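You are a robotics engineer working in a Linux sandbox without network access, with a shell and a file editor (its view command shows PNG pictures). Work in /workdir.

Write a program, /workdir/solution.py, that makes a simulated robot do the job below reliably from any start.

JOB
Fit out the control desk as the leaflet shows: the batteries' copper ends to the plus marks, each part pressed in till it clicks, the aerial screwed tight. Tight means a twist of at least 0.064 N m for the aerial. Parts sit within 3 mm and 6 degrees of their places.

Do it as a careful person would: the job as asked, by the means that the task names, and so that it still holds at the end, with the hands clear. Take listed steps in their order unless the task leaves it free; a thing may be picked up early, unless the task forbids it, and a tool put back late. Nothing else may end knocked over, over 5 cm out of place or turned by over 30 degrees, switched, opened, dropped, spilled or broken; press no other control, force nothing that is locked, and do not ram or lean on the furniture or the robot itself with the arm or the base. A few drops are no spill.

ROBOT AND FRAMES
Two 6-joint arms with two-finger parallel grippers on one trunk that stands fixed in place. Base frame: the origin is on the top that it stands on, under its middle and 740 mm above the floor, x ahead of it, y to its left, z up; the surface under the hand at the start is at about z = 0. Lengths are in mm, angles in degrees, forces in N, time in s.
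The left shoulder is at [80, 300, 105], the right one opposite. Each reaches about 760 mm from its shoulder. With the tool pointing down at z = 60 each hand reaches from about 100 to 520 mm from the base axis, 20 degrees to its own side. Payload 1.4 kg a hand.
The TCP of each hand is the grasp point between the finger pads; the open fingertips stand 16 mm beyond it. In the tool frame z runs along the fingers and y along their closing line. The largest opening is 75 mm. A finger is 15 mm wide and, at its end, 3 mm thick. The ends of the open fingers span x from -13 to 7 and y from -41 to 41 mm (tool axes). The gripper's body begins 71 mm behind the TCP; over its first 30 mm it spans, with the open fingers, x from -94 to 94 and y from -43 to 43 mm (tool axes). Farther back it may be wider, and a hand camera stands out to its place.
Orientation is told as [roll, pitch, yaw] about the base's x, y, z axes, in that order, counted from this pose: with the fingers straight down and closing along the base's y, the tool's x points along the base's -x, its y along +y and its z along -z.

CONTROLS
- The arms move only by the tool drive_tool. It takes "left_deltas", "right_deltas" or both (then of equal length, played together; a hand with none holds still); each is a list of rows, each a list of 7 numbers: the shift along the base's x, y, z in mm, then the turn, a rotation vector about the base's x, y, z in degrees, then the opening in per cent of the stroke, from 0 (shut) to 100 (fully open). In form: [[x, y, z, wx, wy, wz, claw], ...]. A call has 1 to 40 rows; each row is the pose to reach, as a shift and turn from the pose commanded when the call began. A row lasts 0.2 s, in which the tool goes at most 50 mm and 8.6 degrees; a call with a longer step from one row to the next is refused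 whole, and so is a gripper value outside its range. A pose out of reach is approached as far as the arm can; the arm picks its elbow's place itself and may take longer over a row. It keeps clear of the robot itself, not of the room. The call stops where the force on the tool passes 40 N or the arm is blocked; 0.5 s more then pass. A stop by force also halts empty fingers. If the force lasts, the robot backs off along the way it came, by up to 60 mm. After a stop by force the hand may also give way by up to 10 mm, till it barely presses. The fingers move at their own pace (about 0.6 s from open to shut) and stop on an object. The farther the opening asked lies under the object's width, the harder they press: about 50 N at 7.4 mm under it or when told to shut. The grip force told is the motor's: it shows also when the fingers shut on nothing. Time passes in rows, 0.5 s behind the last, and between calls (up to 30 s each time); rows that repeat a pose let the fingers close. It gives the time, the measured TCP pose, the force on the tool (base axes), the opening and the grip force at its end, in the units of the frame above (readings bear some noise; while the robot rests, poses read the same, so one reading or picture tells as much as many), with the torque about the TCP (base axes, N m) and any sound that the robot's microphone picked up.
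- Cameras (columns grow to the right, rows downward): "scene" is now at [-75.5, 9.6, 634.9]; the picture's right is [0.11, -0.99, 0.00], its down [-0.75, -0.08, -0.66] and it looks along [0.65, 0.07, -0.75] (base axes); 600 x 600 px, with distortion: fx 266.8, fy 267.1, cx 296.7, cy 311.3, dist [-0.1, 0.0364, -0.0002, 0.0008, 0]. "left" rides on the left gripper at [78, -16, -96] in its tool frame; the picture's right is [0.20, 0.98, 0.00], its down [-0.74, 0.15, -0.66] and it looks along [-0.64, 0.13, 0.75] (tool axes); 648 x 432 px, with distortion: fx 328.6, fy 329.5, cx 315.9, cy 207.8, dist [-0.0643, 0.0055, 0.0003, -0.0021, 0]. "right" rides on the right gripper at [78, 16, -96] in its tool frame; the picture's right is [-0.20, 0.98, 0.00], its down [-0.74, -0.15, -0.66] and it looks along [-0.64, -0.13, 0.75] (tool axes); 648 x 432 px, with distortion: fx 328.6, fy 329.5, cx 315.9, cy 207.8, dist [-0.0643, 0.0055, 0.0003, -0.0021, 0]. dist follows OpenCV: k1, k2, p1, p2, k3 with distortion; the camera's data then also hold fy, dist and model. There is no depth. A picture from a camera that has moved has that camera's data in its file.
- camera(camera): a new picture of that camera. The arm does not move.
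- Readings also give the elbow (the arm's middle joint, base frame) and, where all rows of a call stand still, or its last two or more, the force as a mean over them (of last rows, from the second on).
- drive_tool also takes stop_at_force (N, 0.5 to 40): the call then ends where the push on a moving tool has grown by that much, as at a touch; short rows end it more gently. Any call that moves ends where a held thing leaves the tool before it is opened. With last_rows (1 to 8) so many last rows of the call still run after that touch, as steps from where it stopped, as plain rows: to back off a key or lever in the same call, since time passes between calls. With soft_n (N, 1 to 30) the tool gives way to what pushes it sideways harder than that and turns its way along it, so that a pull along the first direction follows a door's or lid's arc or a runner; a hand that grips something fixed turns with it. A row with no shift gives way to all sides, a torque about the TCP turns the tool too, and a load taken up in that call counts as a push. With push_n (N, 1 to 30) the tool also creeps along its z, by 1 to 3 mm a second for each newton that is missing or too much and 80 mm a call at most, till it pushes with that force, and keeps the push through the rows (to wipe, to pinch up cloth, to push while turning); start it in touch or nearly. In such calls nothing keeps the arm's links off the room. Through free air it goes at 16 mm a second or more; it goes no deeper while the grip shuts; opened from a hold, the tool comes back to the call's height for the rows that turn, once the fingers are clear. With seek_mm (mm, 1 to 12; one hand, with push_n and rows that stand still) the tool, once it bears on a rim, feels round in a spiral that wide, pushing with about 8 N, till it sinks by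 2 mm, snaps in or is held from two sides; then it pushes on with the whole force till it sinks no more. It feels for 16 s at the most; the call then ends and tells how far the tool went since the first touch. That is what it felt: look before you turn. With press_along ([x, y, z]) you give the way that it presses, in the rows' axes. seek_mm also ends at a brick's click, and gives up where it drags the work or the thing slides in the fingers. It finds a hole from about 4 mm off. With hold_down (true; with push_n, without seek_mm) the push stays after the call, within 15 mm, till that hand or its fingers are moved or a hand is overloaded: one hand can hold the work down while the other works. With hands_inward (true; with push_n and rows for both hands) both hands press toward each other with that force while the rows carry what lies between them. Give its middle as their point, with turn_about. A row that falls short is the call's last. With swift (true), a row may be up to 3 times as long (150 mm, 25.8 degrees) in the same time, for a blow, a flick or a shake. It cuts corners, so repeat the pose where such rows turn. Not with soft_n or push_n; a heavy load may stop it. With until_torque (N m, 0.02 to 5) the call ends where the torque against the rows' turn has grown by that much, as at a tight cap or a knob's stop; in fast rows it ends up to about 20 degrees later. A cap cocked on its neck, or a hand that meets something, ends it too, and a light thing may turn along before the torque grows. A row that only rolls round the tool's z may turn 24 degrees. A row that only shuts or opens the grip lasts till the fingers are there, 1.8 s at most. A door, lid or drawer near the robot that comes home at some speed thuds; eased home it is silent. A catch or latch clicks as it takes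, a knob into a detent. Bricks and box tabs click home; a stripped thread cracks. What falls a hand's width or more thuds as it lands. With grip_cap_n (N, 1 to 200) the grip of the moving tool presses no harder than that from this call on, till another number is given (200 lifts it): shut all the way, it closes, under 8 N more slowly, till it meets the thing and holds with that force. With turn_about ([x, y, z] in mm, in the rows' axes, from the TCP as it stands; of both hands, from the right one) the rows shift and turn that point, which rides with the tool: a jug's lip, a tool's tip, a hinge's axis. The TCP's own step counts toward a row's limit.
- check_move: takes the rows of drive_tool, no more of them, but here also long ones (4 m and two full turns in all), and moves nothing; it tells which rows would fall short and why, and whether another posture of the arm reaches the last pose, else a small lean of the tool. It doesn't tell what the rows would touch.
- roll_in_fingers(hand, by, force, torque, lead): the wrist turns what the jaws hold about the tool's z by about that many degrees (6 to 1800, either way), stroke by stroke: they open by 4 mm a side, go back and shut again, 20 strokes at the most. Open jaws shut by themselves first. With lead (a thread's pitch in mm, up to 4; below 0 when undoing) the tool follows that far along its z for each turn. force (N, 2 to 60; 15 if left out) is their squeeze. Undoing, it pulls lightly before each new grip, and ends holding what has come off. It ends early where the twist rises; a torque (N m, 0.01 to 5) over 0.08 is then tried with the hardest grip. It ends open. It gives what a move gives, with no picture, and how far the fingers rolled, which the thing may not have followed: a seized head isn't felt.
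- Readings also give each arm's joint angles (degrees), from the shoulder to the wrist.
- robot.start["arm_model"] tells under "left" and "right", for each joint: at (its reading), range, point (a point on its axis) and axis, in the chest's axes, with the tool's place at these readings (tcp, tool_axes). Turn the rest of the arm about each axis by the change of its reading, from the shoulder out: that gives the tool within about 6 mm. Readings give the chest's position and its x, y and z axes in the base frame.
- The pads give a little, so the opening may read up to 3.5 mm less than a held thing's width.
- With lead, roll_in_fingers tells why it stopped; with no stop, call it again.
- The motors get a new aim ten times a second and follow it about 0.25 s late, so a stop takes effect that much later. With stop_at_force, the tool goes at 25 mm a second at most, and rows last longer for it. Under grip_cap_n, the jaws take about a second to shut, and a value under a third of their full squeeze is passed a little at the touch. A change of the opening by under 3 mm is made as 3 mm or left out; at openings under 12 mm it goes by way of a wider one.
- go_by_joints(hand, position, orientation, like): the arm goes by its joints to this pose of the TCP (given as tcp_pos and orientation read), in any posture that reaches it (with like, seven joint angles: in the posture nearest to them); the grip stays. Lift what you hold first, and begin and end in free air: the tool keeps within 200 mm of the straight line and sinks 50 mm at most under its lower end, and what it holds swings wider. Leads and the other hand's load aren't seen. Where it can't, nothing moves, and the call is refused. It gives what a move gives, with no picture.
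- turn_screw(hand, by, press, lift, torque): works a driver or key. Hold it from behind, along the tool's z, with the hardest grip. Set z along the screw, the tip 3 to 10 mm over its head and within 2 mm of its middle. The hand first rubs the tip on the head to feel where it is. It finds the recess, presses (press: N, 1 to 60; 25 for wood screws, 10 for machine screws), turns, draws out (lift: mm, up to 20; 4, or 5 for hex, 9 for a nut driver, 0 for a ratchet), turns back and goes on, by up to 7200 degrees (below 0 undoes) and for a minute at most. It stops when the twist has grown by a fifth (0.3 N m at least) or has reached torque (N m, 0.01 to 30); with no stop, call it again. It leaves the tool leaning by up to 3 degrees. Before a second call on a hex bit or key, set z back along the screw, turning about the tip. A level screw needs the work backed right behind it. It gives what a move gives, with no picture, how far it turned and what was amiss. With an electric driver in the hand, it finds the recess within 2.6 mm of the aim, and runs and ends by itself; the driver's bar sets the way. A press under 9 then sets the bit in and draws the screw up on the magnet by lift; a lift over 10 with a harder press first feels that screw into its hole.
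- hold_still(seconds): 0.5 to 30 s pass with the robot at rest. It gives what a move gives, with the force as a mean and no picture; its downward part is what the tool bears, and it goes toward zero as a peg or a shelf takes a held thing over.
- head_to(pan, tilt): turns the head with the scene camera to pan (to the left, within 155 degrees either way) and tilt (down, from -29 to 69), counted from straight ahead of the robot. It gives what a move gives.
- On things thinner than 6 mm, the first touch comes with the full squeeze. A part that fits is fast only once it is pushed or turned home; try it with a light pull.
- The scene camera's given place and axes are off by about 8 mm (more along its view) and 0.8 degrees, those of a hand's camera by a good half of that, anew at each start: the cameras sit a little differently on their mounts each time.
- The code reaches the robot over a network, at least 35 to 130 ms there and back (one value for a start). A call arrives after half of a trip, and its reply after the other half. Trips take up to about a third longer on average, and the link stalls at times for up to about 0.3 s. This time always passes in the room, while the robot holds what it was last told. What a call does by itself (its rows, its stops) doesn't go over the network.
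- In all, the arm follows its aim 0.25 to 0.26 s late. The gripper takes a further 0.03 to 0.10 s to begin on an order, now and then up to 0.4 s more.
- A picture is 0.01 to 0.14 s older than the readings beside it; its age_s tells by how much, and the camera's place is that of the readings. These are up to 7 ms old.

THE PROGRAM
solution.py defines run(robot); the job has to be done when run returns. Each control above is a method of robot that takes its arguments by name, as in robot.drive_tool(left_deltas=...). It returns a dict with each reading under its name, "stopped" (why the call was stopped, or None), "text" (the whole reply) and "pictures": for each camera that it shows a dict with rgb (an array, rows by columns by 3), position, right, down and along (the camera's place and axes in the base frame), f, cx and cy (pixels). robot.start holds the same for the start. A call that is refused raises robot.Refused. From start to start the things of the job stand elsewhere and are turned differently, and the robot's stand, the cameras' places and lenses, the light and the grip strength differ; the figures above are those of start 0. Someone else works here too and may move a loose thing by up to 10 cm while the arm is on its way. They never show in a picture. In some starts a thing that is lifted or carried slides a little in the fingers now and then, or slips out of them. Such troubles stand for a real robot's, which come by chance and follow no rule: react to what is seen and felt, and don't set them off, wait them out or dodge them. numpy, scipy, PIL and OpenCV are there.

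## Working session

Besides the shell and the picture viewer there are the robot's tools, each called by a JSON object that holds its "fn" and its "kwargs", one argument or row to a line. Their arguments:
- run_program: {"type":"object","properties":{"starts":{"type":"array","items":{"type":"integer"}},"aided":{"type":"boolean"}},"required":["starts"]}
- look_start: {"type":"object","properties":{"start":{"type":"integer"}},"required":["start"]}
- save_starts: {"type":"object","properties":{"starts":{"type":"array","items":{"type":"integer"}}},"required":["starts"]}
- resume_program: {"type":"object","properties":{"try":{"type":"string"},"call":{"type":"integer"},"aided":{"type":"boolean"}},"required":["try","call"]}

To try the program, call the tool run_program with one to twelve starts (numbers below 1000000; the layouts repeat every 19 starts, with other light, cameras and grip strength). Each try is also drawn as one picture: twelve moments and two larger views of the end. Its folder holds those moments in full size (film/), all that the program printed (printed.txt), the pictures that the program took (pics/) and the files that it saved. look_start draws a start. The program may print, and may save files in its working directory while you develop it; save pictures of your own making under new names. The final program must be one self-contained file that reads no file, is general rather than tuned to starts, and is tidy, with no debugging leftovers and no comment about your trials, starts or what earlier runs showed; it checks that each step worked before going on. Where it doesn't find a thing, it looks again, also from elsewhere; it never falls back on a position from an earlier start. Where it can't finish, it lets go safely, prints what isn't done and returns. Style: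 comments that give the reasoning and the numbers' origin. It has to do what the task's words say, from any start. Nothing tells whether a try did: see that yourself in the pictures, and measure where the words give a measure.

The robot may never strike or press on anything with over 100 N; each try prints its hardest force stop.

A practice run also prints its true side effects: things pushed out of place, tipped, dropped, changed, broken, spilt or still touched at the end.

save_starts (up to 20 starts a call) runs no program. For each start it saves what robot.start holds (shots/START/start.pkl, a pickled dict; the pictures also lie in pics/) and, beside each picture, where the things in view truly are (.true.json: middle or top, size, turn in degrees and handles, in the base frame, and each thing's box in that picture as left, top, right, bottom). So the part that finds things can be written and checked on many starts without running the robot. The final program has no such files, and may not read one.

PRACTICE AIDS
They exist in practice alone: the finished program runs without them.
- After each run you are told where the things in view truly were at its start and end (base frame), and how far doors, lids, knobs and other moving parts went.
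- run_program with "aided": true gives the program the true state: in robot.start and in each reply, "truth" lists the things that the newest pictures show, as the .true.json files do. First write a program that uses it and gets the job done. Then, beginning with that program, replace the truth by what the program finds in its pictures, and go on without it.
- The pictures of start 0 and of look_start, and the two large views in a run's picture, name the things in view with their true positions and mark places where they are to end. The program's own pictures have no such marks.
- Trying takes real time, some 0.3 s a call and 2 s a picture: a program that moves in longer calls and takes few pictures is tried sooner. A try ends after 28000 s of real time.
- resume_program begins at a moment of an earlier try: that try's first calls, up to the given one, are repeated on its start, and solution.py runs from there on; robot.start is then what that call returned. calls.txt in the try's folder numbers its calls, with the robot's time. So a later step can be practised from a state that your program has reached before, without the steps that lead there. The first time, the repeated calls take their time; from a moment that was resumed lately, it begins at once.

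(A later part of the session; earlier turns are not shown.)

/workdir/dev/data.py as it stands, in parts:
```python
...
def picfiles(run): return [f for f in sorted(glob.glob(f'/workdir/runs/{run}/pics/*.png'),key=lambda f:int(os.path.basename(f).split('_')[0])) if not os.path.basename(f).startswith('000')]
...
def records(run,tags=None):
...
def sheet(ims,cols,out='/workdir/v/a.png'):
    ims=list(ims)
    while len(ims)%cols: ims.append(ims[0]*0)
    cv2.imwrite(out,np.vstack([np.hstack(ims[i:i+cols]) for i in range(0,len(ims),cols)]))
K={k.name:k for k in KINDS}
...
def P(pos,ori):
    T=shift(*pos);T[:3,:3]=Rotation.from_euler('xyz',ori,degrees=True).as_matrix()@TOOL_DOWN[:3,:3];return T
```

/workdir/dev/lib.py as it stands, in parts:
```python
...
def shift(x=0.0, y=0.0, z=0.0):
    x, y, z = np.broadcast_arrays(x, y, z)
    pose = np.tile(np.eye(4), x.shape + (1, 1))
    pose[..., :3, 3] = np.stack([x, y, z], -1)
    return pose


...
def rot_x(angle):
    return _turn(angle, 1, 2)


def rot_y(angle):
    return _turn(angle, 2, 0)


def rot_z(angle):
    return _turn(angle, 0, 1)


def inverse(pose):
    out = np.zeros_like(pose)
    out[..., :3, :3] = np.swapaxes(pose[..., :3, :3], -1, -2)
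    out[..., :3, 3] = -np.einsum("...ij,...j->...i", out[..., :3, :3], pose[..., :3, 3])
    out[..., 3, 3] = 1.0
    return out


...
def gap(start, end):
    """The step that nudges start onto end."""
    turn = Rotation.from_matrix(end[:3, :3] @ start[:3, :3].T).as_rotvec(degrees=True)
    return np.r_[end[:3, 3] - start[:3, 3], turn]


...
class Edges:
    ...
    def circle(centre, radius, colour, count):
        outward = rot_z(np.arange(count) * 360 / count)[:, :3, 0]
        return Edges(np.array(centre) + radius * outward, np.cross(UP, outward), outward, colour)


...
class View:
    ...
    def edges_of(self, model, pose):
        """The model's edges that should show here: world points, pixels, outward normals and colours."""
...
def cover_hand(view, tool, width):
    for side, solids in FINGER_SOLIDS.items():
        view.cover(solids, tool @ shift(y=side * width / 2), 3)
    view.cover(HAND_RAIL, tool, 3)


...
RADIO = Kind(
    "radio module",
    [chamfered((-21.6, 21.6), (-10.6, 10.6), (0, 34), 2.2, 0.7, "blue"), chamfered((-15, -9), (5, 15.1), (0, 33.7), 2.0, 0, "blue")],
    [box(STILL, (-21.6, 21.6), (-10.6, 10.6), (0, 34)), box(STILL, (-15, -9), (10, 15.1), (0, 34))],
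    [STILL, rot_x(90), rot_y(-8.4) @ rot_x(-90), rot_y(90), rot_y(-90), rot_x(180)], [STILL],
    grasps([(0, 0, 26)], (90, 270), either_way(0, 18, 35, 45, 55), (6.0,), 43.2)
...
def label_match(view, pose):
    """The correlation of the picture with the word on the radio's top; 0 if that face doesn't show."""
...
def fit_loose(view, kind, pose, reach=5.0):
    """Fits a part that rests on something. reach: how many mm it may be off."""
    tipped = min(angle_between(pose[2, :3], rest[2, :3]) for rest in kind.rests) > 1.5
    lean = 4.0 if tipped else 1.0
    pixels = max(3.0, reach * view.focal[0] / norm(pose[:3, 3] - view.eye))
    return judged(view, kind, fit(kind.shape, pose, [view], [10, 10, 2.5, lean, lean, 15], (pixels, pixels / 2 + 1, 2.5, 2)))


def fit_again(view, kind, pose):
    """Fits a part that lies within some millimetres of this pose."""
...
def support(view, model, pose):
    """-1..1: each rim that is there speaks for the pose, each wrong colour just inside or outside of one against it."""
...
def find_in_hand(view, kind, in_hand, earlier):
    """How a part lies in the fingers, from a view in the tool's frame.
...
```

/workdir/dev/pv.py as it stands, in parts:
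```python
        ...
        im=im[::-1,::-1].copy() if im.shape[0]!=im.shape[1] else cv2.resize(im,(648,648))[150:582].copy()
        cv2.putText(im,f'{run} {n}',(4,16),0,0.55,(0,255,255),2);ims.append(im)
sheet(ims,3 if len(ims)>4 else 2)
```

```bash
cd /workdir/dev; cat > /tmp/z.py <<'E'
from data import *
out=pickle.load(open('badhovers.pkl','rb'));ims=[]
for run,k in out:
    v=k['view'];P=k['pose'];kind=K[k['kind']]
    if kind is not RADIO: continue
    f=fit_again(v,kind,P)
    if f.score<.5: continue
    T=k['tool'];it=copy.copy(v);it.pose=inverse(T)@v.pose
    o=[]
    for d in ((0,0,0),(1.5,0,0),(0,0,-1.5),(-1.5,0,1.5)):
        ih=inverse(T)@f.pose;p,s,m=find_in_hand(it,kind,shift(*d)@ih,[]);o.append('%.2f %s'%(s,gap(ih,p)[[0,2,4]]))
    print(run,v.n,'%.2f'%support(v,RADIO.held,f.pose),*o)
E
PYTHONPATH=.:$PYTHONPATH python3 /tmp/z.py; for s in 114 117 119 120 113 110; do echo == $s; grep -n -B7 "SETBACK" ../runs/025_start$s/dev.txt | grep -v "won't bring" | grep -A0 -B7 "missed\|doesn't\|don't get\|no battery is" | cut -c1-180; done
```

```text
021_start83 49 0.63 0.84 [ 0.2  0.7 -3.3] 0.84 [ 0.3  0.6 -3.2] 0.84 [ 0.3  0.7 -3.4] 0.84 [-0.   1.3 -3.6]
023_start89 52 0.06 0.11 [ 1.7 -1.4  2.2] 0.12 [ 2.7 -1.1  4.1] 0.11 [2.4 0.1 4.6] 0.05 [0.1 0.3 0.6]
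023_start89 56 0.08 0.13 [ 2.6 -0.5  4.5] 0.11 [ 2.3 -1.5  3.1] 0.11 [2.4 0.5 4.9] 0.06 [0.1 0.3 0.6]
025_start108 46 0.09 0.10 [2.3 1.4 5.6] 0.13 [ 2.5 -1.1  3.9] 0.12 [ 1.9 -1.9  2.3] 0.06 [0.2 1.4 2.2]
025_start108 49 0.20 0.25 [ 7.3  5.  15.6] 0.13 [3.4 1.3 7. ] 0.30 [3.3 1.1 6.7] 0.11 [3.1 1.6 6.8]
025_start108 51 0.20 0.25 [0.7 0.2 2.9] 0.26 [ 0.8 -0.1  2.7] 0.27 [ 1.  -1.   2.5] 0.23 [0.6 1.1 3.3]
025_start111 48 0.22 0.32 [6.7 3.8 7.5] 0.25 [ 2.  -1.9  2.2] 0.25 [ 1.9 -1.8  2.1] 0.23 [ 0.5 -0.7  0.2]
025_start111 51 0.35 0.43 [0.9 0.1 3.1] 0.44 [ 1.  -0.1  3. ] 0.43 [ 1.1 -0.4  3.1] 0.41 [0.6 0.9 3.2]
025_start111 54 0.22 0.26 [ 0.5 -0.9  0.1] 0.25 [ 1.7 -1.6  2. ] 0.23 [ 1.3 -1.9  1. ] 0.28 [-0.2  0.1 -0.5]
025_start112 43 0.19 0.28 [ 1.5 -0.3  3.1] 0.29 [ 1.7 -0.5  3.4] 0.27 [1.6 0.7 4.1] 0.26 [1.5 1.4 4.6]
025_start112 45 0.24 0.25 [0.1 0.  1.7] 0.23 [ 0.9 -0.9  0.8] 0.23 [ 0.8 -1.1  0.5] 0.24 [-0.2  0.2 -0.4]
025_start112 51 0.29 0.37 [1.7 0.  3.9] 0.37 [1.9 0.2 4.4] 0.36 [ 2.2 -0.7  4.2] 0.27 [-1.3  0.5 -2.9]
025_start112 53 0.22 0.25 [ 0.6 -0.7  0.3] 0.36 [ 7.1  4.5 11.4] 0.47 [ 7.   5.3 15.7] 0.48 [ 6.7  5.9 15.6]
025_start112 59 0.22 0.34 [ 1.7 -0.1  3.5] 0.35 [ 2.  -0.3  4. ] 0.32 [ 2.1 -1.1  3.5] 0.30 [1.3 1.  3.8]
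025_start112 65 0.21 0.23 [ 0.2 -0.3  0. ] 0.24 [ 0.5 -0.6  0.3] 0.22 [ 0.7 -1.1  0.3] 0.44 [ 7.2  5.7 16.1]
025_start112 71 0.27 0.32 [1.9 0.8 4.8] 0.33 [ 2.1 -0.7  3.8] 0.34 [2.  0.5 4.6] 0.32 [1.3 0.8 3.8]
025_start112 77 0.23 0.26 [ 0.1 -0.5 -0.5] 0.26 [ 0.7 -1.2  0.3] 0.26 [ 0.8 -1.4  0.1] 0.26 [-0.3  0.1 -0.8]
== 114
258-  #159 drive r 2r [ 2.4 -0.9 -8.6 -0.1  0.1 -0.1 28. ] t 227.5 [ 392.5 -223.2   71. ] [ 18.5  -1.2 -88.7] [-0.4  0.7  2.8] 20.6
259-  #160 drive r 2r [ 2.1 -0.5 -8.8 -0.   0.2 -0.1 28. ] t 228.5 [ 394.7 -223.7   61.7] [ 18.2  -1.1 -89.1] [0.  0.7 0.1] 20.6
260-    ease miss [-0.2  0.1  0.4 -0.1 -0.1  0.3]
261-  #161 drive r 1r [0. 0. 0. 0. 0. 0. 0.] t 229.5 [ 394.8 -223.8   61.4] [ 18.2  -1.1 -89.1] [0.5 0.4 0.3] 0.0
262-  #162 drive r 1r [ 0.5  1.   1.5  0.3 -0.2 -0.   0. ] t 230.3 [ 394.7 -223.5   61.5] [ 18.2  -1.1 -89. ] [-1.1  0.6  0.8] 0.0
263-  #163 drive r 1r [ 0.  0.  0.  0.  0.  0. 28.] t 231.3 [ 394.7 -223.4   61.5] [ 18.2  -1.1 -89. ] [-0.7 -0.5  0.3] 21.0
264-  #164 drive r 6r [-13.    1.5  43.6   0.    0.    0.   28. ] t 233.2 [ 381.9 -222.6  101.7] [ 17.9  -1.1 -88.9] [-0.2  0.  -1. ] 21.0
265:SETBACK the fingers missed the battery cover
== 117
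541-   desk [-1.2  1.4  0.9  0.5 -0.2 -0. ] 1.0 109.0
542-   load [-0.  0.  0. -0.  0.  0.] support 0.76 w 42.4 moved
543-   touch [-0.   0.3 14.  -0.1  0.2 -0.1] of 14 z 83.23
544-   chance 0.0
545-  #339 drive r 4r [ 3.3  2.7  7.9  1.  -1.1  0.   0. ] t 454.4 [204.4   3.1  86.8] [ -3.1  -4.3 104.8] [ 0.3 -0.8 -0.4] 42.4
546-  #340 drive r 2r [-0.4 -0.9  6.3 -0.  -0.1 -0.2  0. ] t 455.4 [204.3   3.3  90.6] [ -3.1  -4.3 104.8] [-0.7  0.4 -1.2] 42.4
547-  #341 drive r 5r [-0.3 -0.3 32.8  0.  -0.  -0.   0. ] t 457.1 [204.7   2.3 121.8] [ -2.9  -4.1 104.8] [ 1.5  3.6 -0.4] 42.4
548:SETBACK the radio module doesn't go into its socket
== 119
608-  #404 drive r 4r [ 2.8  2.9 12.   0.8 -0.7 -0.   0. ] t 543.1 [303.6 -50.   75.3] [  0.8 -17.   37.8] [-0.6 -1.5  0.8] 16.5
609-  #405 drive r 1r [ 0.2  0.5  0.4  0.5 -0.1 -0.1  0. ] t 543.9 [303.8 -50.1  75.4] [  0.8 -17.1  37.8] [0.6 1.2 1.3] 16.5
610-  #406 drive r 1r [ 0.   0.   0.   0.   0.   0.  34.7] t 544.9 [303.6 -50.5  74.8] [  0.8 -17.   37.8] [ 0.7  0.2 -0.5] 26.5
611-  #407 drive r 6r [-9.1 -8.2 43.3  0.   0.   0.  34.7] t 546.6 [294.6 -58.4 114.4] [  0.7 -16.6  37.9] [-0.2 -0.2 -0.9] 26.5
612-  #408 pic 78 right
613-   desk [ 0.1  0.3 -0.7 -0.  -0.3 -0.1] 0.99 82.87
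614-   seated [-0.5 -0.3  1.5  1.9 -0.5 -0. ] 0.85 0.52
615:SETBACK the arming plug doesn't click
== 120
269-  #186 drive r 21r [  -4.2  -66.8    0.6   26.9  -14.5 -161.6  100. ] t 345.7 [ 333.7 -210.   156.3] [  1.3  -1.4 -29.5] [-5.6 -1.  -3.4] 75.1
270-  #187 drive r 2r [ 10.9  -3.3   4.    2.2   0.6 -15.6 100. ] t 346.8 [ 344.7 -212.4  161.9] [  2.9   0.4 -45.2] [4.2 0.4 1. ] 75.1
271-  #188 pic 52 right
272-  #189 drive r 18r [-139.7 -222.7    3.8   28.8   -9.7 -131.5  100. ] t 352.4 [ 205.1 -438.3  165.7] [   1.2   24.4 -179.6] [ 0.9 -0.1  2.1] 75.1
273-  #190 pic 53 right
274-  #191 drive r 12r [ -2.6 291.5   0.2   0.1   0.1  90.  100. ] t 356.2 [ 202.5 -146.8  164.6] [  0.7  24.6 -90.2] [-0.8 -1.2 -3.1] 75.1
275-  #192 pic 54 right
276:SETBACK no battery is found that can be taken
--
597-  #412 drive r 4r [ 3.3  2.4 14.4  0.7 -0.9  0.   0. ] t 624.9 [369.8 -96.6  76.4] [  2.8 -16.5  28.3] [-1.3  0.3  0.7] 16.4 !! stops so far: 1
598-  #413 drive r 1r [ 0.8 -0.4  0.7  0.1  0.2 -0.   0. ] t 625.7 [370.  -96.9  76.5] [  3.  -16.4  28.2] [-2.9 -0.3 -0.6] 16.4 !! stops so far: 1
599-  #414 drive r 1r [ 0.   0.   0.   0.   0.   0.  34.5] t 626.7 [369.9 -96.7  76.5] [  2.9 -16.4  28.2] [-1.   0.6  0.2] 26.5 !! stops so far: 1
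600-  #415 drive r 5r [-10.   -5.8  43.5   0.    0.    0.   34.5] t 628.3 [ 360.1 -103.6  114.5] [  2.9 -16.   28.2] [-0.8 -0.1 -0.9] 26.5 !! stops so far: 1
601-  #416 pic 96 right
602-   desk [-0.4 -1.3  0.2 -0.   0.1  0. ] 0.95 102.88
603-   seated [-0.1 -0.3  3.7  2.  -0.8 -0.1] 0.64 0.54
604:SETBACK the arming plug doesn't click
== 113
415-  #266 drive l 1r [ 0.5 -3.7  0.6 -0.8  0.9 -1.  68.3] t 381.7 [236.  107.5  69.1] [-1.5 36.6 58.8] [-2.4  1.7 -0.4] 50.9
416-  #267 drive l 2r [ -6.3 -10.5 -16.1  -0.1   0.1  -0.   68.3] t 382.7 [230.7  96.4  54.9] [-2.  36.5 58.3] [0.3 0.3 1.5] 50.9
417-  #268 drive l 2r [-2.7 -4.5 -7.1 -0.1  0.2 -0.1 68.3] t 383.7 [227.3  92.1  47.2] [-1.6 36.8 58.4] [-2.6  2.2  0.1] 50.9
418-  #269 drive l 2r [-2.2 -4.7 -6.6 -0.1 -0.  -0.  68.3] t 384.8 [226.6  87.6  45.9] [-1.7 37.6 58.7] [0.  3.1 4.8] 50.9
419-  #270 drive l 3r [ -3.5  -4.7 -10.7   0.4  -0.2  -0.3  68.3] t 386.0 [222.8  79.6  44.9] [-1.8 39.5 58.6] [3.4 3.2 7.5] 50.9
420-    ease miss [ -0.2   3.4 -11.2   2.2  -1.3  -0.5]
421-  #271 drive l 5r [14.7 24.5 40.5 -0.2  0.   0.4 68.3] t 387.7 [235.6 105.2  67.7] [-1.3 37.1 58.5] [-1.2 -0.2 -1.7] 50.9
422:SETBACK the fingers don't get to their place
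== 110
246-  #149 drive l 1r [ 1.2  2.7 -1.1 -0.2 -0.   1.  29.3] t 245.3 [497.6 239.6  67.9] [  0.4   1.6 -92.2] [ 6.3 -3.2  0.9] 22.2
247-  #150 drive l 2r [  0.1  -0.2 -20.2  -0.   -0.   -0.   29.3] t 246.4 [498.3 238.2  49.4] [  0.5   1.7 -92.3] [-1.3  0.6  1.1] 22.2
248-  #151 drive l 2r [ 0.   0.4 -9.2  0.1  0.1  0.1 29.3] t 247.4 [497.6 239.3  40.6] [  0.4   1.7 -92.2] [ 0.1 -0.5  1. ] 22.2
249-  #152 drive l 2r [ 0.5 -0.2 -9.6  0.1  0.1  0.1 29.3] t 248.4 [498.  238.7  30.2] [  0.2   1.7 -92. ] [ 4.3 -1.   0.8] 22.2
250-  #153 drive l 2r [ 0.2  0.5 -8.8  0.1  0.1  0.1 29.3] t 249.5 [497.2 239.7  26.5] [  0.    1.8 -91.9] [ 0.9 -0.2  2.3] 22.1
251-    ease miss [ 1.1 -0.4 -4.9  0.1 -0.2 -0.1]
252-  #154 drive l 4r [-0.9 -0.6 47.8 -0.3 -0.3 -0.3 29.3] t 250.9 [496.9 240.2  61.9] [ -0.3   1.9 -91.9] [-7.5  1.9 -2.4] 22.2
253:SETBACK the fingers don't get to their place
```

```bash
cd /workdir/dev; grep -n "cover" ../runs/025_start114/dev.txt | cut -c1-170; sed -n 250,258p ../runs/025_start114/dev.txt | cut -c1-170; echo; grep -n "radio\|touch\|aim\|load\|pic" ../runs/025_start117/dev.txt | awk -F: '$1>380 && $1<640' | cut -c1-130; echo; grep -n "radio\|pic" ../runs/025_start113/dev.txt | awk -F: '$1>370 && $1<450' | cut -c1-150
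```

```text
35:    found battery cover [ 389.7 -236.1   23.9] up [ 0. -0.  1.] 0.61 []
245:PLAN battery cover [ 392.5 -240.9   26.9] right 2 8.86 False
249:   hover battery cover [ 384.8 -229.7   39.5] moved [19.5  7.9] cost 4.13 score 0.61 rise -1.99
254:   hover battery cover [ 385.1 -224.8   40.3] moved [4.9 0.4] cost 3.37 score 0.61 rise -0.89
265:SETBACK the fingers missed the battery cover
268:    found battery cover [ 386.6 -236.6   15.6] up [0. 0. 1.] 0.86 []
269:PLAN battery cover [ 386.6 -236.6   21.6] right 7 8.26 False
273:   hover battery cover [ 388.3 -239.2   24. ] moved [3.9 0.8] cost 2.65 score 0.86 rise -5.76
  #154 drive r 2r [-8.  19.4 12.9 -4.   0.3 -6.6 28. ] t 222.8 [ 380.9 -227.   103.1] [ 17.9  -1.3 -88.6] [-1.6  0.4 -1.7] 20.6
  #155 pic 35 right
    doubt radio module [ 302.2 -228.9   30. ] 0.37 0.58
    found radio module [ 301.2 -229.8   18.2] up [-0.  1.  0.] 0.69 ['radio module']
   hover battery cover [ 385.1 -224.8   40.3] moved [4.9 0.4] cost 3.37 score 0.61 rise -0.89
  #156 drive r 1r [ 0.4  4.8 -0.1  0.4  0.1 -0.2 28. ] t 224.5 [ 380.9 -221.8  104.1] [ 18.2  -1.2 -88.5] [-0.9 -0.2 -1.5] 20.6
  #157 drive r 2r [  5.9  -0.7 -19.6  -0.   -0.   -0.   28. ] t 225.5 [ 387.2 -221.9   88.4] [ 18.4  -1.1 -88.6] [2.8 0.3 2.1] 20.6
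  #158 drive r 2r [ 2.4 -0.6 -8.8 -0.   0.  -0.1 28. ] t 226.5 [ 389.7 -222.    79.4] [ 18.4  -1.1 -88.7] [ 0.  -0.3  0.7] 20.6
  #159 drive r 2r [ 2.4 -0.9 -8.6 -0.1  0.1 -0.1 28. ] t 227.5 [ 392.5 -223.2   71. ] [ 18.5  -1.2 -88.7] [-0.4  0.7  2.8] 20.6

384:  #247 pic 49 right
385:   load [ 2.1 -0.3 -0.   0.4  0.4  0. ] support 0.71 w 42.4 moved
387:  #249 pic 50 right
389:   load [0. 0. 0. 0. 0. 0.] support 0.74 w 42.4 
390:   aim [-0. -0.  0.]
394:  #252 pic 51 right
396:   load [ 0.1  0.  -0.   0.   0.1 -0.1] support 0.74 w 42.4 
404:  #259 pic 52 right
406:   load [0. 0. 0. 0. 0. 0.] support 0.75 w 42.4 
407:   touch [-0.5 -0.3 14.1  0.4  0.1  0.2] of 14 z 83.4
411:   aim [0.4 0.  0.4]
415:  #264 pic 53 right
417:   load [0. 0. 0. 0. 0. 0.] support 0.76 w 42.4 
425:  #271 pic 54 right
427:   load [ 0.6  0.1 -0.3 -0.   0.5 -0. ] support 0.77 w 42.4 moved
428:   touch [ 0.5 -1.9 14.2 -0.7 -0.1 -0.1] of 14 z 82.98
432:   aim [0.5 0.5 0.1]
436:  #276 pic 55 right
438:   load [-0.8 -0.   0.2 -0.1 -0.9  0. ] support 0.75 w 42.4 moved
447:  #284 pic 56 right
449:   load [ 0.3  0.   0.  -0.   0.4  0. ] support 0.76 w 42.4 
450:   touch [-0.3  0.1 14.1 -0.2  0.3 -0.1] of 14 z 83.37
456:  #289 pic 57 right
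458:   load [0. 0. 0. 0. 0. 0.] support 0.76 w 42.4 
462:   aim [0.9 0.4 0.1]
466:  #294 pic 58 right
468:   load [0. 0. 0. 0. 0. 0.] support 0.76 w 42.4 
476:  #301 pic 59 right
478:   load [0. 0. 0. 0. 0. 0.] support 0.75 w 42.4 
479:   touch [ 1.3 -1.1 14.   0.2 -0.2  0. ] of 14 z 83.09
483:   aim [0.5 1.1 0. ]
487:  #306 pic 60 right
489:   load [0. 0. 0. 0. 0. 0.] support 0.75 w 42.4 
497:  #313 pic 61 right
499:   load [0. 0. 0. 0. 0. 0.] support 0.76 w 42.4 
500:   touch [-1.3  0.  14.  -0.3  0.2  0. ] of 14 z 83.28
504:   aim [0.8 0.9 0.1]
508:  #318 pic 62 right
510:   load [-0.  0. -0. -0. -0.  0.] support 0.75 w 42.4 moved
518:  #325 pic 63 right
520:   load [0. 0. 0. 0. 0. 0.] support 0.76 w 42.4 
521:   touch [-0.1 -0.8 14.1  0.1  0.1  0. ] of 14 z 83.26
525:   aim [0.7 1.1 0. ]
529:  #330 pic 64 right
531:   load [0. 0. 0. 0. 0. 0.] support 0.76 w 42.4 
540:  #338 pic 65 right
542:   load [-0.  0.  0. -0.  0.  0.] support 0.76 w 42.4 moved
543:   touch [-0.   0.3 14.  -0.1  0.2 -0.1] of 14 z 83.23
548:SETBACK the radio module doesn't go into its socket
550:  #343 pic 66 right
551:   load [-0. -0.  0. -0. -0.  0.] support 0.75 w 42.4 
563:  #354 pic 67 right
564:    found radio module [ 267.4 -283.4   26.4] up [-0.  0.  1.] 0.87 ['radio module']
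565:PLAN radio module [ 267.4 -283.4   26.1] right 30 28.36 False
567:  #356 pic 68 right
568:   hover radio module [ 267.8 -282.7   26.1] moved [0.7 0.7] cost 0.84 score 0.87 rise 0.71
577:  #364 pic 69 right
578:   load [ 0.4  0.1  0.2 -0.3  0.9  0.6] support 0.86 w 20.4 moved
580:  #366 pic 70 right
582:   load [0. 0. 0. 0. 0. 0.] support 0.8 w 20.4 
583:   aim [-0. -0.  0.]
587:  #369 pic 71 right
589:   load [0. 0. 0. 0. 0. 0.] support 0.8 w 20.4 
600:  #379 pic 72 right
602:   load [0. 0. 0. 0. 0. 0.] support 0.77 w 20.4 
603:   touch [-0.2 -0.2  9.1  0.1 -0.  -0.1] of 14 z 76.26
612:  #387 pic 73 right
618:  #390 pic 74 right
628:  #398 pic 75 right
629:   load [-0.4  0.1 -0.4 -0.2  1.1 -0. ] support 0.91 w 24.0 moved
631:  #400 pic 76 right
633:   load [-0.1  0.   0.   0.   0.  -0. ] support 0.91 w 24.0 
634:   aim [-0. -0.  0.]
638:  #403 pic 77 right

379:  #241 pic 48 right
382:PLAN radio module [ 282.1 -311.    22.1] right 27 152.5 True
384:  #243 pic 49 right
385:   hover radio module [ 281.1 -310.9   22.1] moved [1.  0.2] cost 1.0 score 0.78 rise -1.33
394:  #251 pic 50 right
397:  #253 pic 51 right
408:  #262 pic 52 right
409:    found radio module [208.1  73.6  25.9] up [ 0.  1. -0.] 0.82 ['radio module']
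410:PLAN radio module [208.1  73.6  22.1] left 16 88.86 True
413:  #265 pic 53 left
414:   hover radio module [207.4  69.7  22.6] moved [4.  1.5] cost 6.43 score 0.82 rise 0.98
425:  #274 pic 54 left
426:    doubt radio module [207.4  69.7  22.6] 0.14 0.64
427:    found radio module [196.6  61.1  21.9] up [0. 1. 0.] 0.58 ['radio module']
429:  #276 pic 55 left
430:    found radio module [201.7  61.4  21.9] up [-0.  1.  0.] 0.79 ['radio module']
431:PLAN radio module [201.7  61.4  22.1] left 5 109.11 True
433:  #278 pic 56 left
434:   hover radio module [199.7  61.   21.9] moved [2.  0.8] cost 28.46 score 0.79 rise -2.26
443:  #286 pic 57 left
446:  #288 pic 58 left
```

```bash
cd /workdir/dev; cat > t90.py <<'E'
# t90.py RUN:n,n : whole pictures with overlay of the kept pose
from data import *
ims=[]
for spec in sys.argv[1:]:
    run,ns=spec.split(':');ns=list(map(int,ns.split(',')));F=picfiles(run);R={k['view'].n:k for t,k in records(run,['hover','load','lineup','seated'])}
    for n in ns:
        im=cv2.imread(F[n-1])
        if n in R:
            k=R[n];v=k['view'];cover_hand(v,k['tool'],k['width']);_,px,_,_=v.edges_of(K[k['kind']].shape,k['pose'])
            for p in px[::2]: cv2.circle(im,tuple(int(round(a*4)) for a in p),3,(0,255,0),-1,cv2.LINE_AA,2)
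        im=im[::-1,::-1].copy();cv2.putText(im,f'{run} {n}',(3,14),0,0.5,(0,255,255),1);ims.append(im)
sheet(ims,2 if len(ims)<5 else 3)
E
python3 t90.py 025_start114:34,35 025_start113:53,54 025_start117:52,65; sed -n 370,383p ../runs/025_start117/dev.txt | cut -c1-150
```

```text
  #237 pic 47 right
    found radio module [172.1  76.9  30.4] up [-0. -0.  1.] 0.74 ['radio module']
PLAN radio module [172.1  76.9  26.4] right 0 2.21 False
  #238 drive r 10r [54.1 -1.4 20.7  4.9 55.1 -6.4 68.3] t 338.2 [168.2  97.1  96.7] [  5.4   0.2 -12.7] [-0.5 -0.3  1. ] 52.0
  #239 pic 48 right
   hover radio module [174.6  78.7  26.3] moved [ 2.2 12.8] cost 2.97 score 0.74 rise 1.17
  #240 drive r 3r [ 0.4  1.2  0.7 -0.2 -2.4 12.5 68.3] t 339.8 [168.5  97.7  96.7] [ 5.5 -1.9 -0.5] [-1.1 -3.  -1.6] 52.0
  #241 drive r 2r [  0.1   0.7 -20.3   0.    0.    0.   68.3] t 340.8 [168.4  99.   79.9] [ 5.5 -1.9 -0.5] [0.6 1.1 0.4] 52.0
  #242 drive r 2r [-0.1  0.3 -9.6 -0.1 -0.1  0.2 68.3] t 341.9 [168.   99.4  69.4] [ 5.4 -1.8 -0.1] [-0.2  0.   0.9] 52.0
  #243 drive r 2r [ 0.2  0.2 -9.  -0.1 -0.2  0.  68.3] t 342.9 [168.   99.7  60.9] [ 5.3 -2.2  0.1] [-0.6  0.4  0.7] 52.0
  #244 drive r 2r [ 0.1  0.2 -9.8 -0.1  0.1 -0.  68.3] t 343.9 [167.7  99.8  50.7] [ 5.2 -2.2  0.2] [0.4 0.2 0.6] 52.0
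    ease miss [ 0.5  0.1  0.3  0.   0.1 -0.2]
  #245 drive r 1r [0. 0. 0. 0. 0. 0. 0.] t 345.5 [168.   99.9  50.3] [ 5.2 -2.2  0.1] [-0.1 -2.5 -0.7] 42.4
  #246 drive r 6r [-0.6 -0.5 38.   0.2  0.1 -0.1  0. ] t 347.3 [167.6  98.2  80.9] [ 4.7 -2.   0.2] [ 1.1 -0.3 -1.6] 42.4
```

View /workdir/v/a.png

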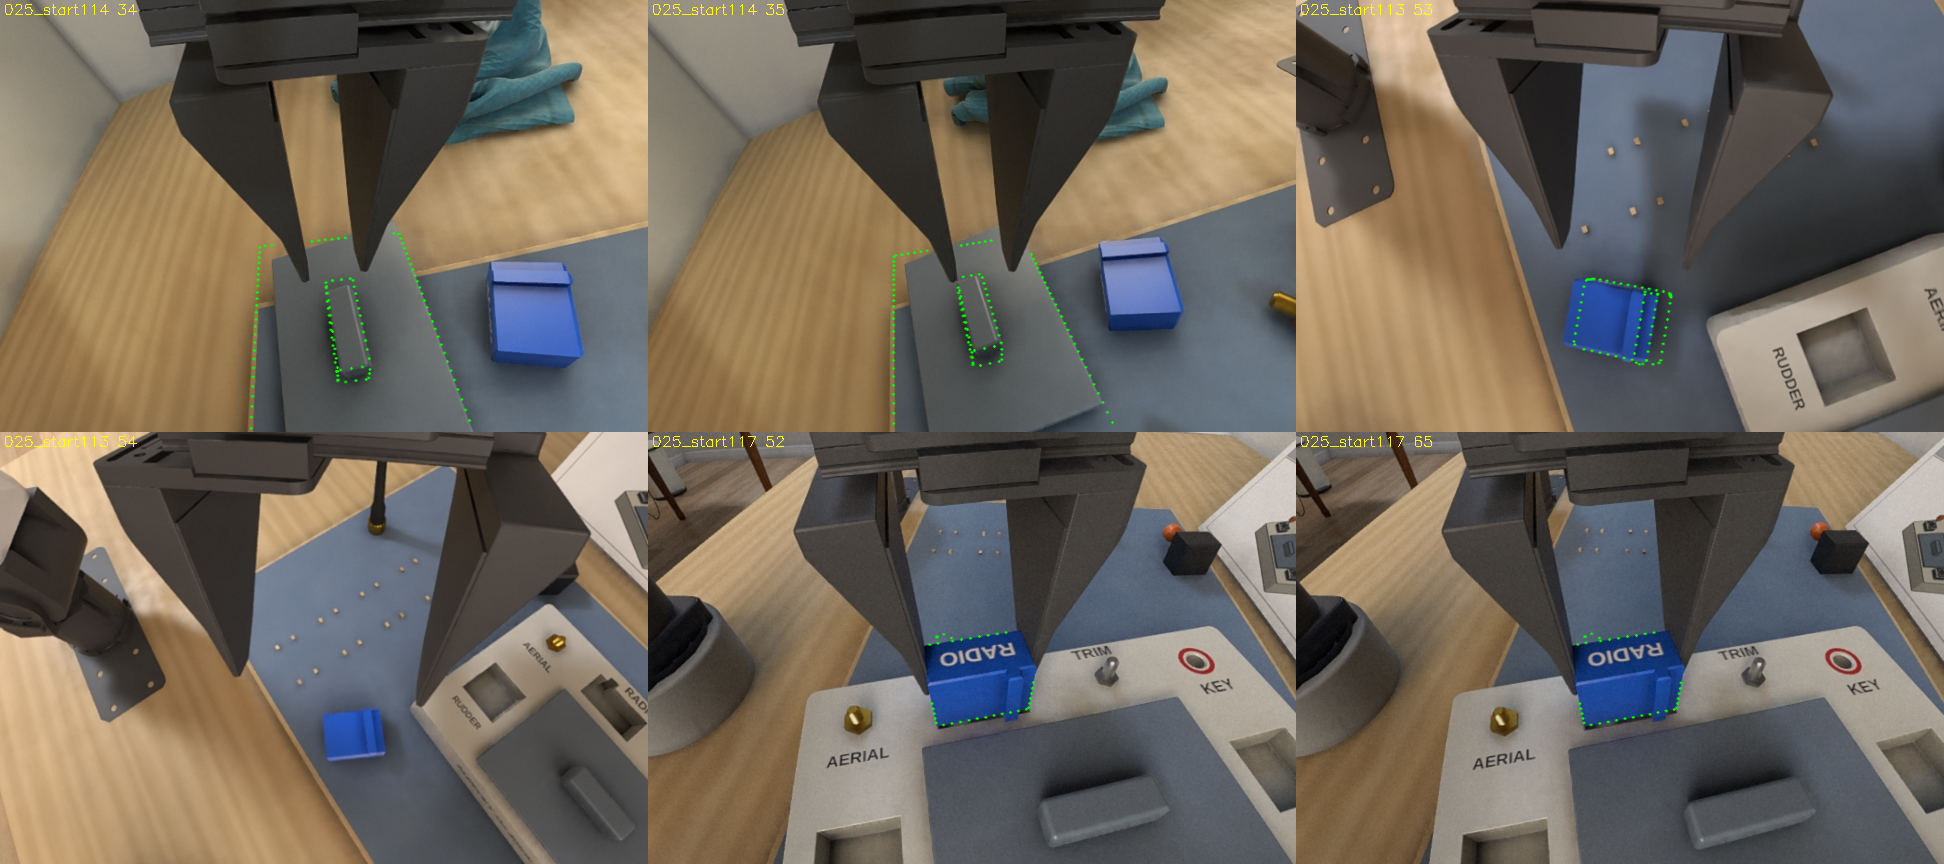

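```bash
cd /workdir/dev; grep -n "radio\| pic" ../runs/025_start117/dev.txt | awk -F: '($1>300 && $1<380) || /radio/ && $1<300' | cut -c1-150; cat > /tmp/z.py <<'E'
from data import *
for t,k in records('025_start117',['hover','load']):
    v=k['view']
    if k['kind'].startswith('radio') and v.n<52:
        cover_hand(v,k['tool'],k['width']);P=k['pose']
        fl=[P]+list(P@shift(z=17)@np.array([rot_x(180),rot_y(180),rot_z(180)])@shift(z=-17))
        print(t,v.n,P[2,:3],[round(float(label_match(v,p)),2) for p in fl],[round(float(fit_loose(v,RADIO,p,4.).score),2) for p in fl])
E
PYTHONPATH=.:$PYTHONPATH python3 /tmp/z.py; python3 t90.py 025_start117:43,44,45,46,47,48
```

```text
41:    found radio module [ 251.6 -274.1   23.8] up [-0.  1. -0.] 0.83 []
310:  #192 pic 39 right
313:PLAN radio module [ 249.7 -275.2   21.9] right 20 141.14 True
315:  #194 pic 40 right
316:   hover radio module [ 249.5 -276.7   22.1] moved [1.5 0.6] cost 0.79 score 0.83 rise 0.45
325:  #202 pic 41 right
328:  #204 pic 42 right
341:  #215 pic 43 right
342:    found radio module [ 347.2 -224.6   22.2] up [-0.  1.  0.] 0.88 ['radio module']
343:PLAN radio module [ 347.2 -224.6   22. ] right 16 79.73 True
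346:  #218 pic 44 right
347:   hover radio module [ 345.3 -222.4   22.3] moved [2.9 1. ] cost 5.96 score 0.88 rise -1.77
356:  #226 pic 45 right
359:  #228 pic 46 right
370:  #237 pic 47 right
371:    found radio module [172.1  76.9  30.4] up [-0. -0.  1.] 0.74 ['radio module']
372:PLAN radio module [172.1  76.9  26.4] right 0 2.21 False
374:  #239 pic 48 right
375:   hover radio module [174.6  78.7  26.3] moved [ 2.2 12.8] cost 2.97 score 0.74 rise 1.17
hover 40 [0. 1. 0.] [0.68, 0.0, 0.0, 0.31] [0.93, 0.78, 0.65, 0.85]
load 41 [ 0.  1. -0.] [0.76, 0.0, 0.0, 0.36] [0.9, 0.82, 0.65, 0.84]
load 42 [ 0.  1. -0.] [0.76, 0.0, 0.0, 0.35] [0.9, 0.83, 0.66, 0.84]
hover 44 [-0.  1.  0.] [0.0, 0.0, 0.0, 0.0] [0.79, 0.81, 0.63, 0.78]
load 45 [-0.  1.  0.] [0.0, 0.0, 0.0, 0.0] [0.96, 0.89, 0.65, 0.91]
load 46 [0. 0. 1.] [0.0, 0.0, 0.0, 0.0] [0.95, 0.89, 0.64, 0.9]
hover 48 [-0. -0.  1.] [0.3, 0.0, 0.0, 0.78] [0.72, 0.67, 0.79, 0.86]
load 49 [-0. -0.  1.] [0.33, 0.0, 0.0, 0.75] [0.79, 0.6, 0.79, 0.95]
load 50 [-0. -0.  1.] [0.32, 0.0, 0.0, 0.76] [0.81, 0.61, 0.83, 0.92]
load 51 [0. 0. 1.] [0.33, 0.0, 0.0, 0.74] [0.74, 0.56, 0.74, 0.9]
```

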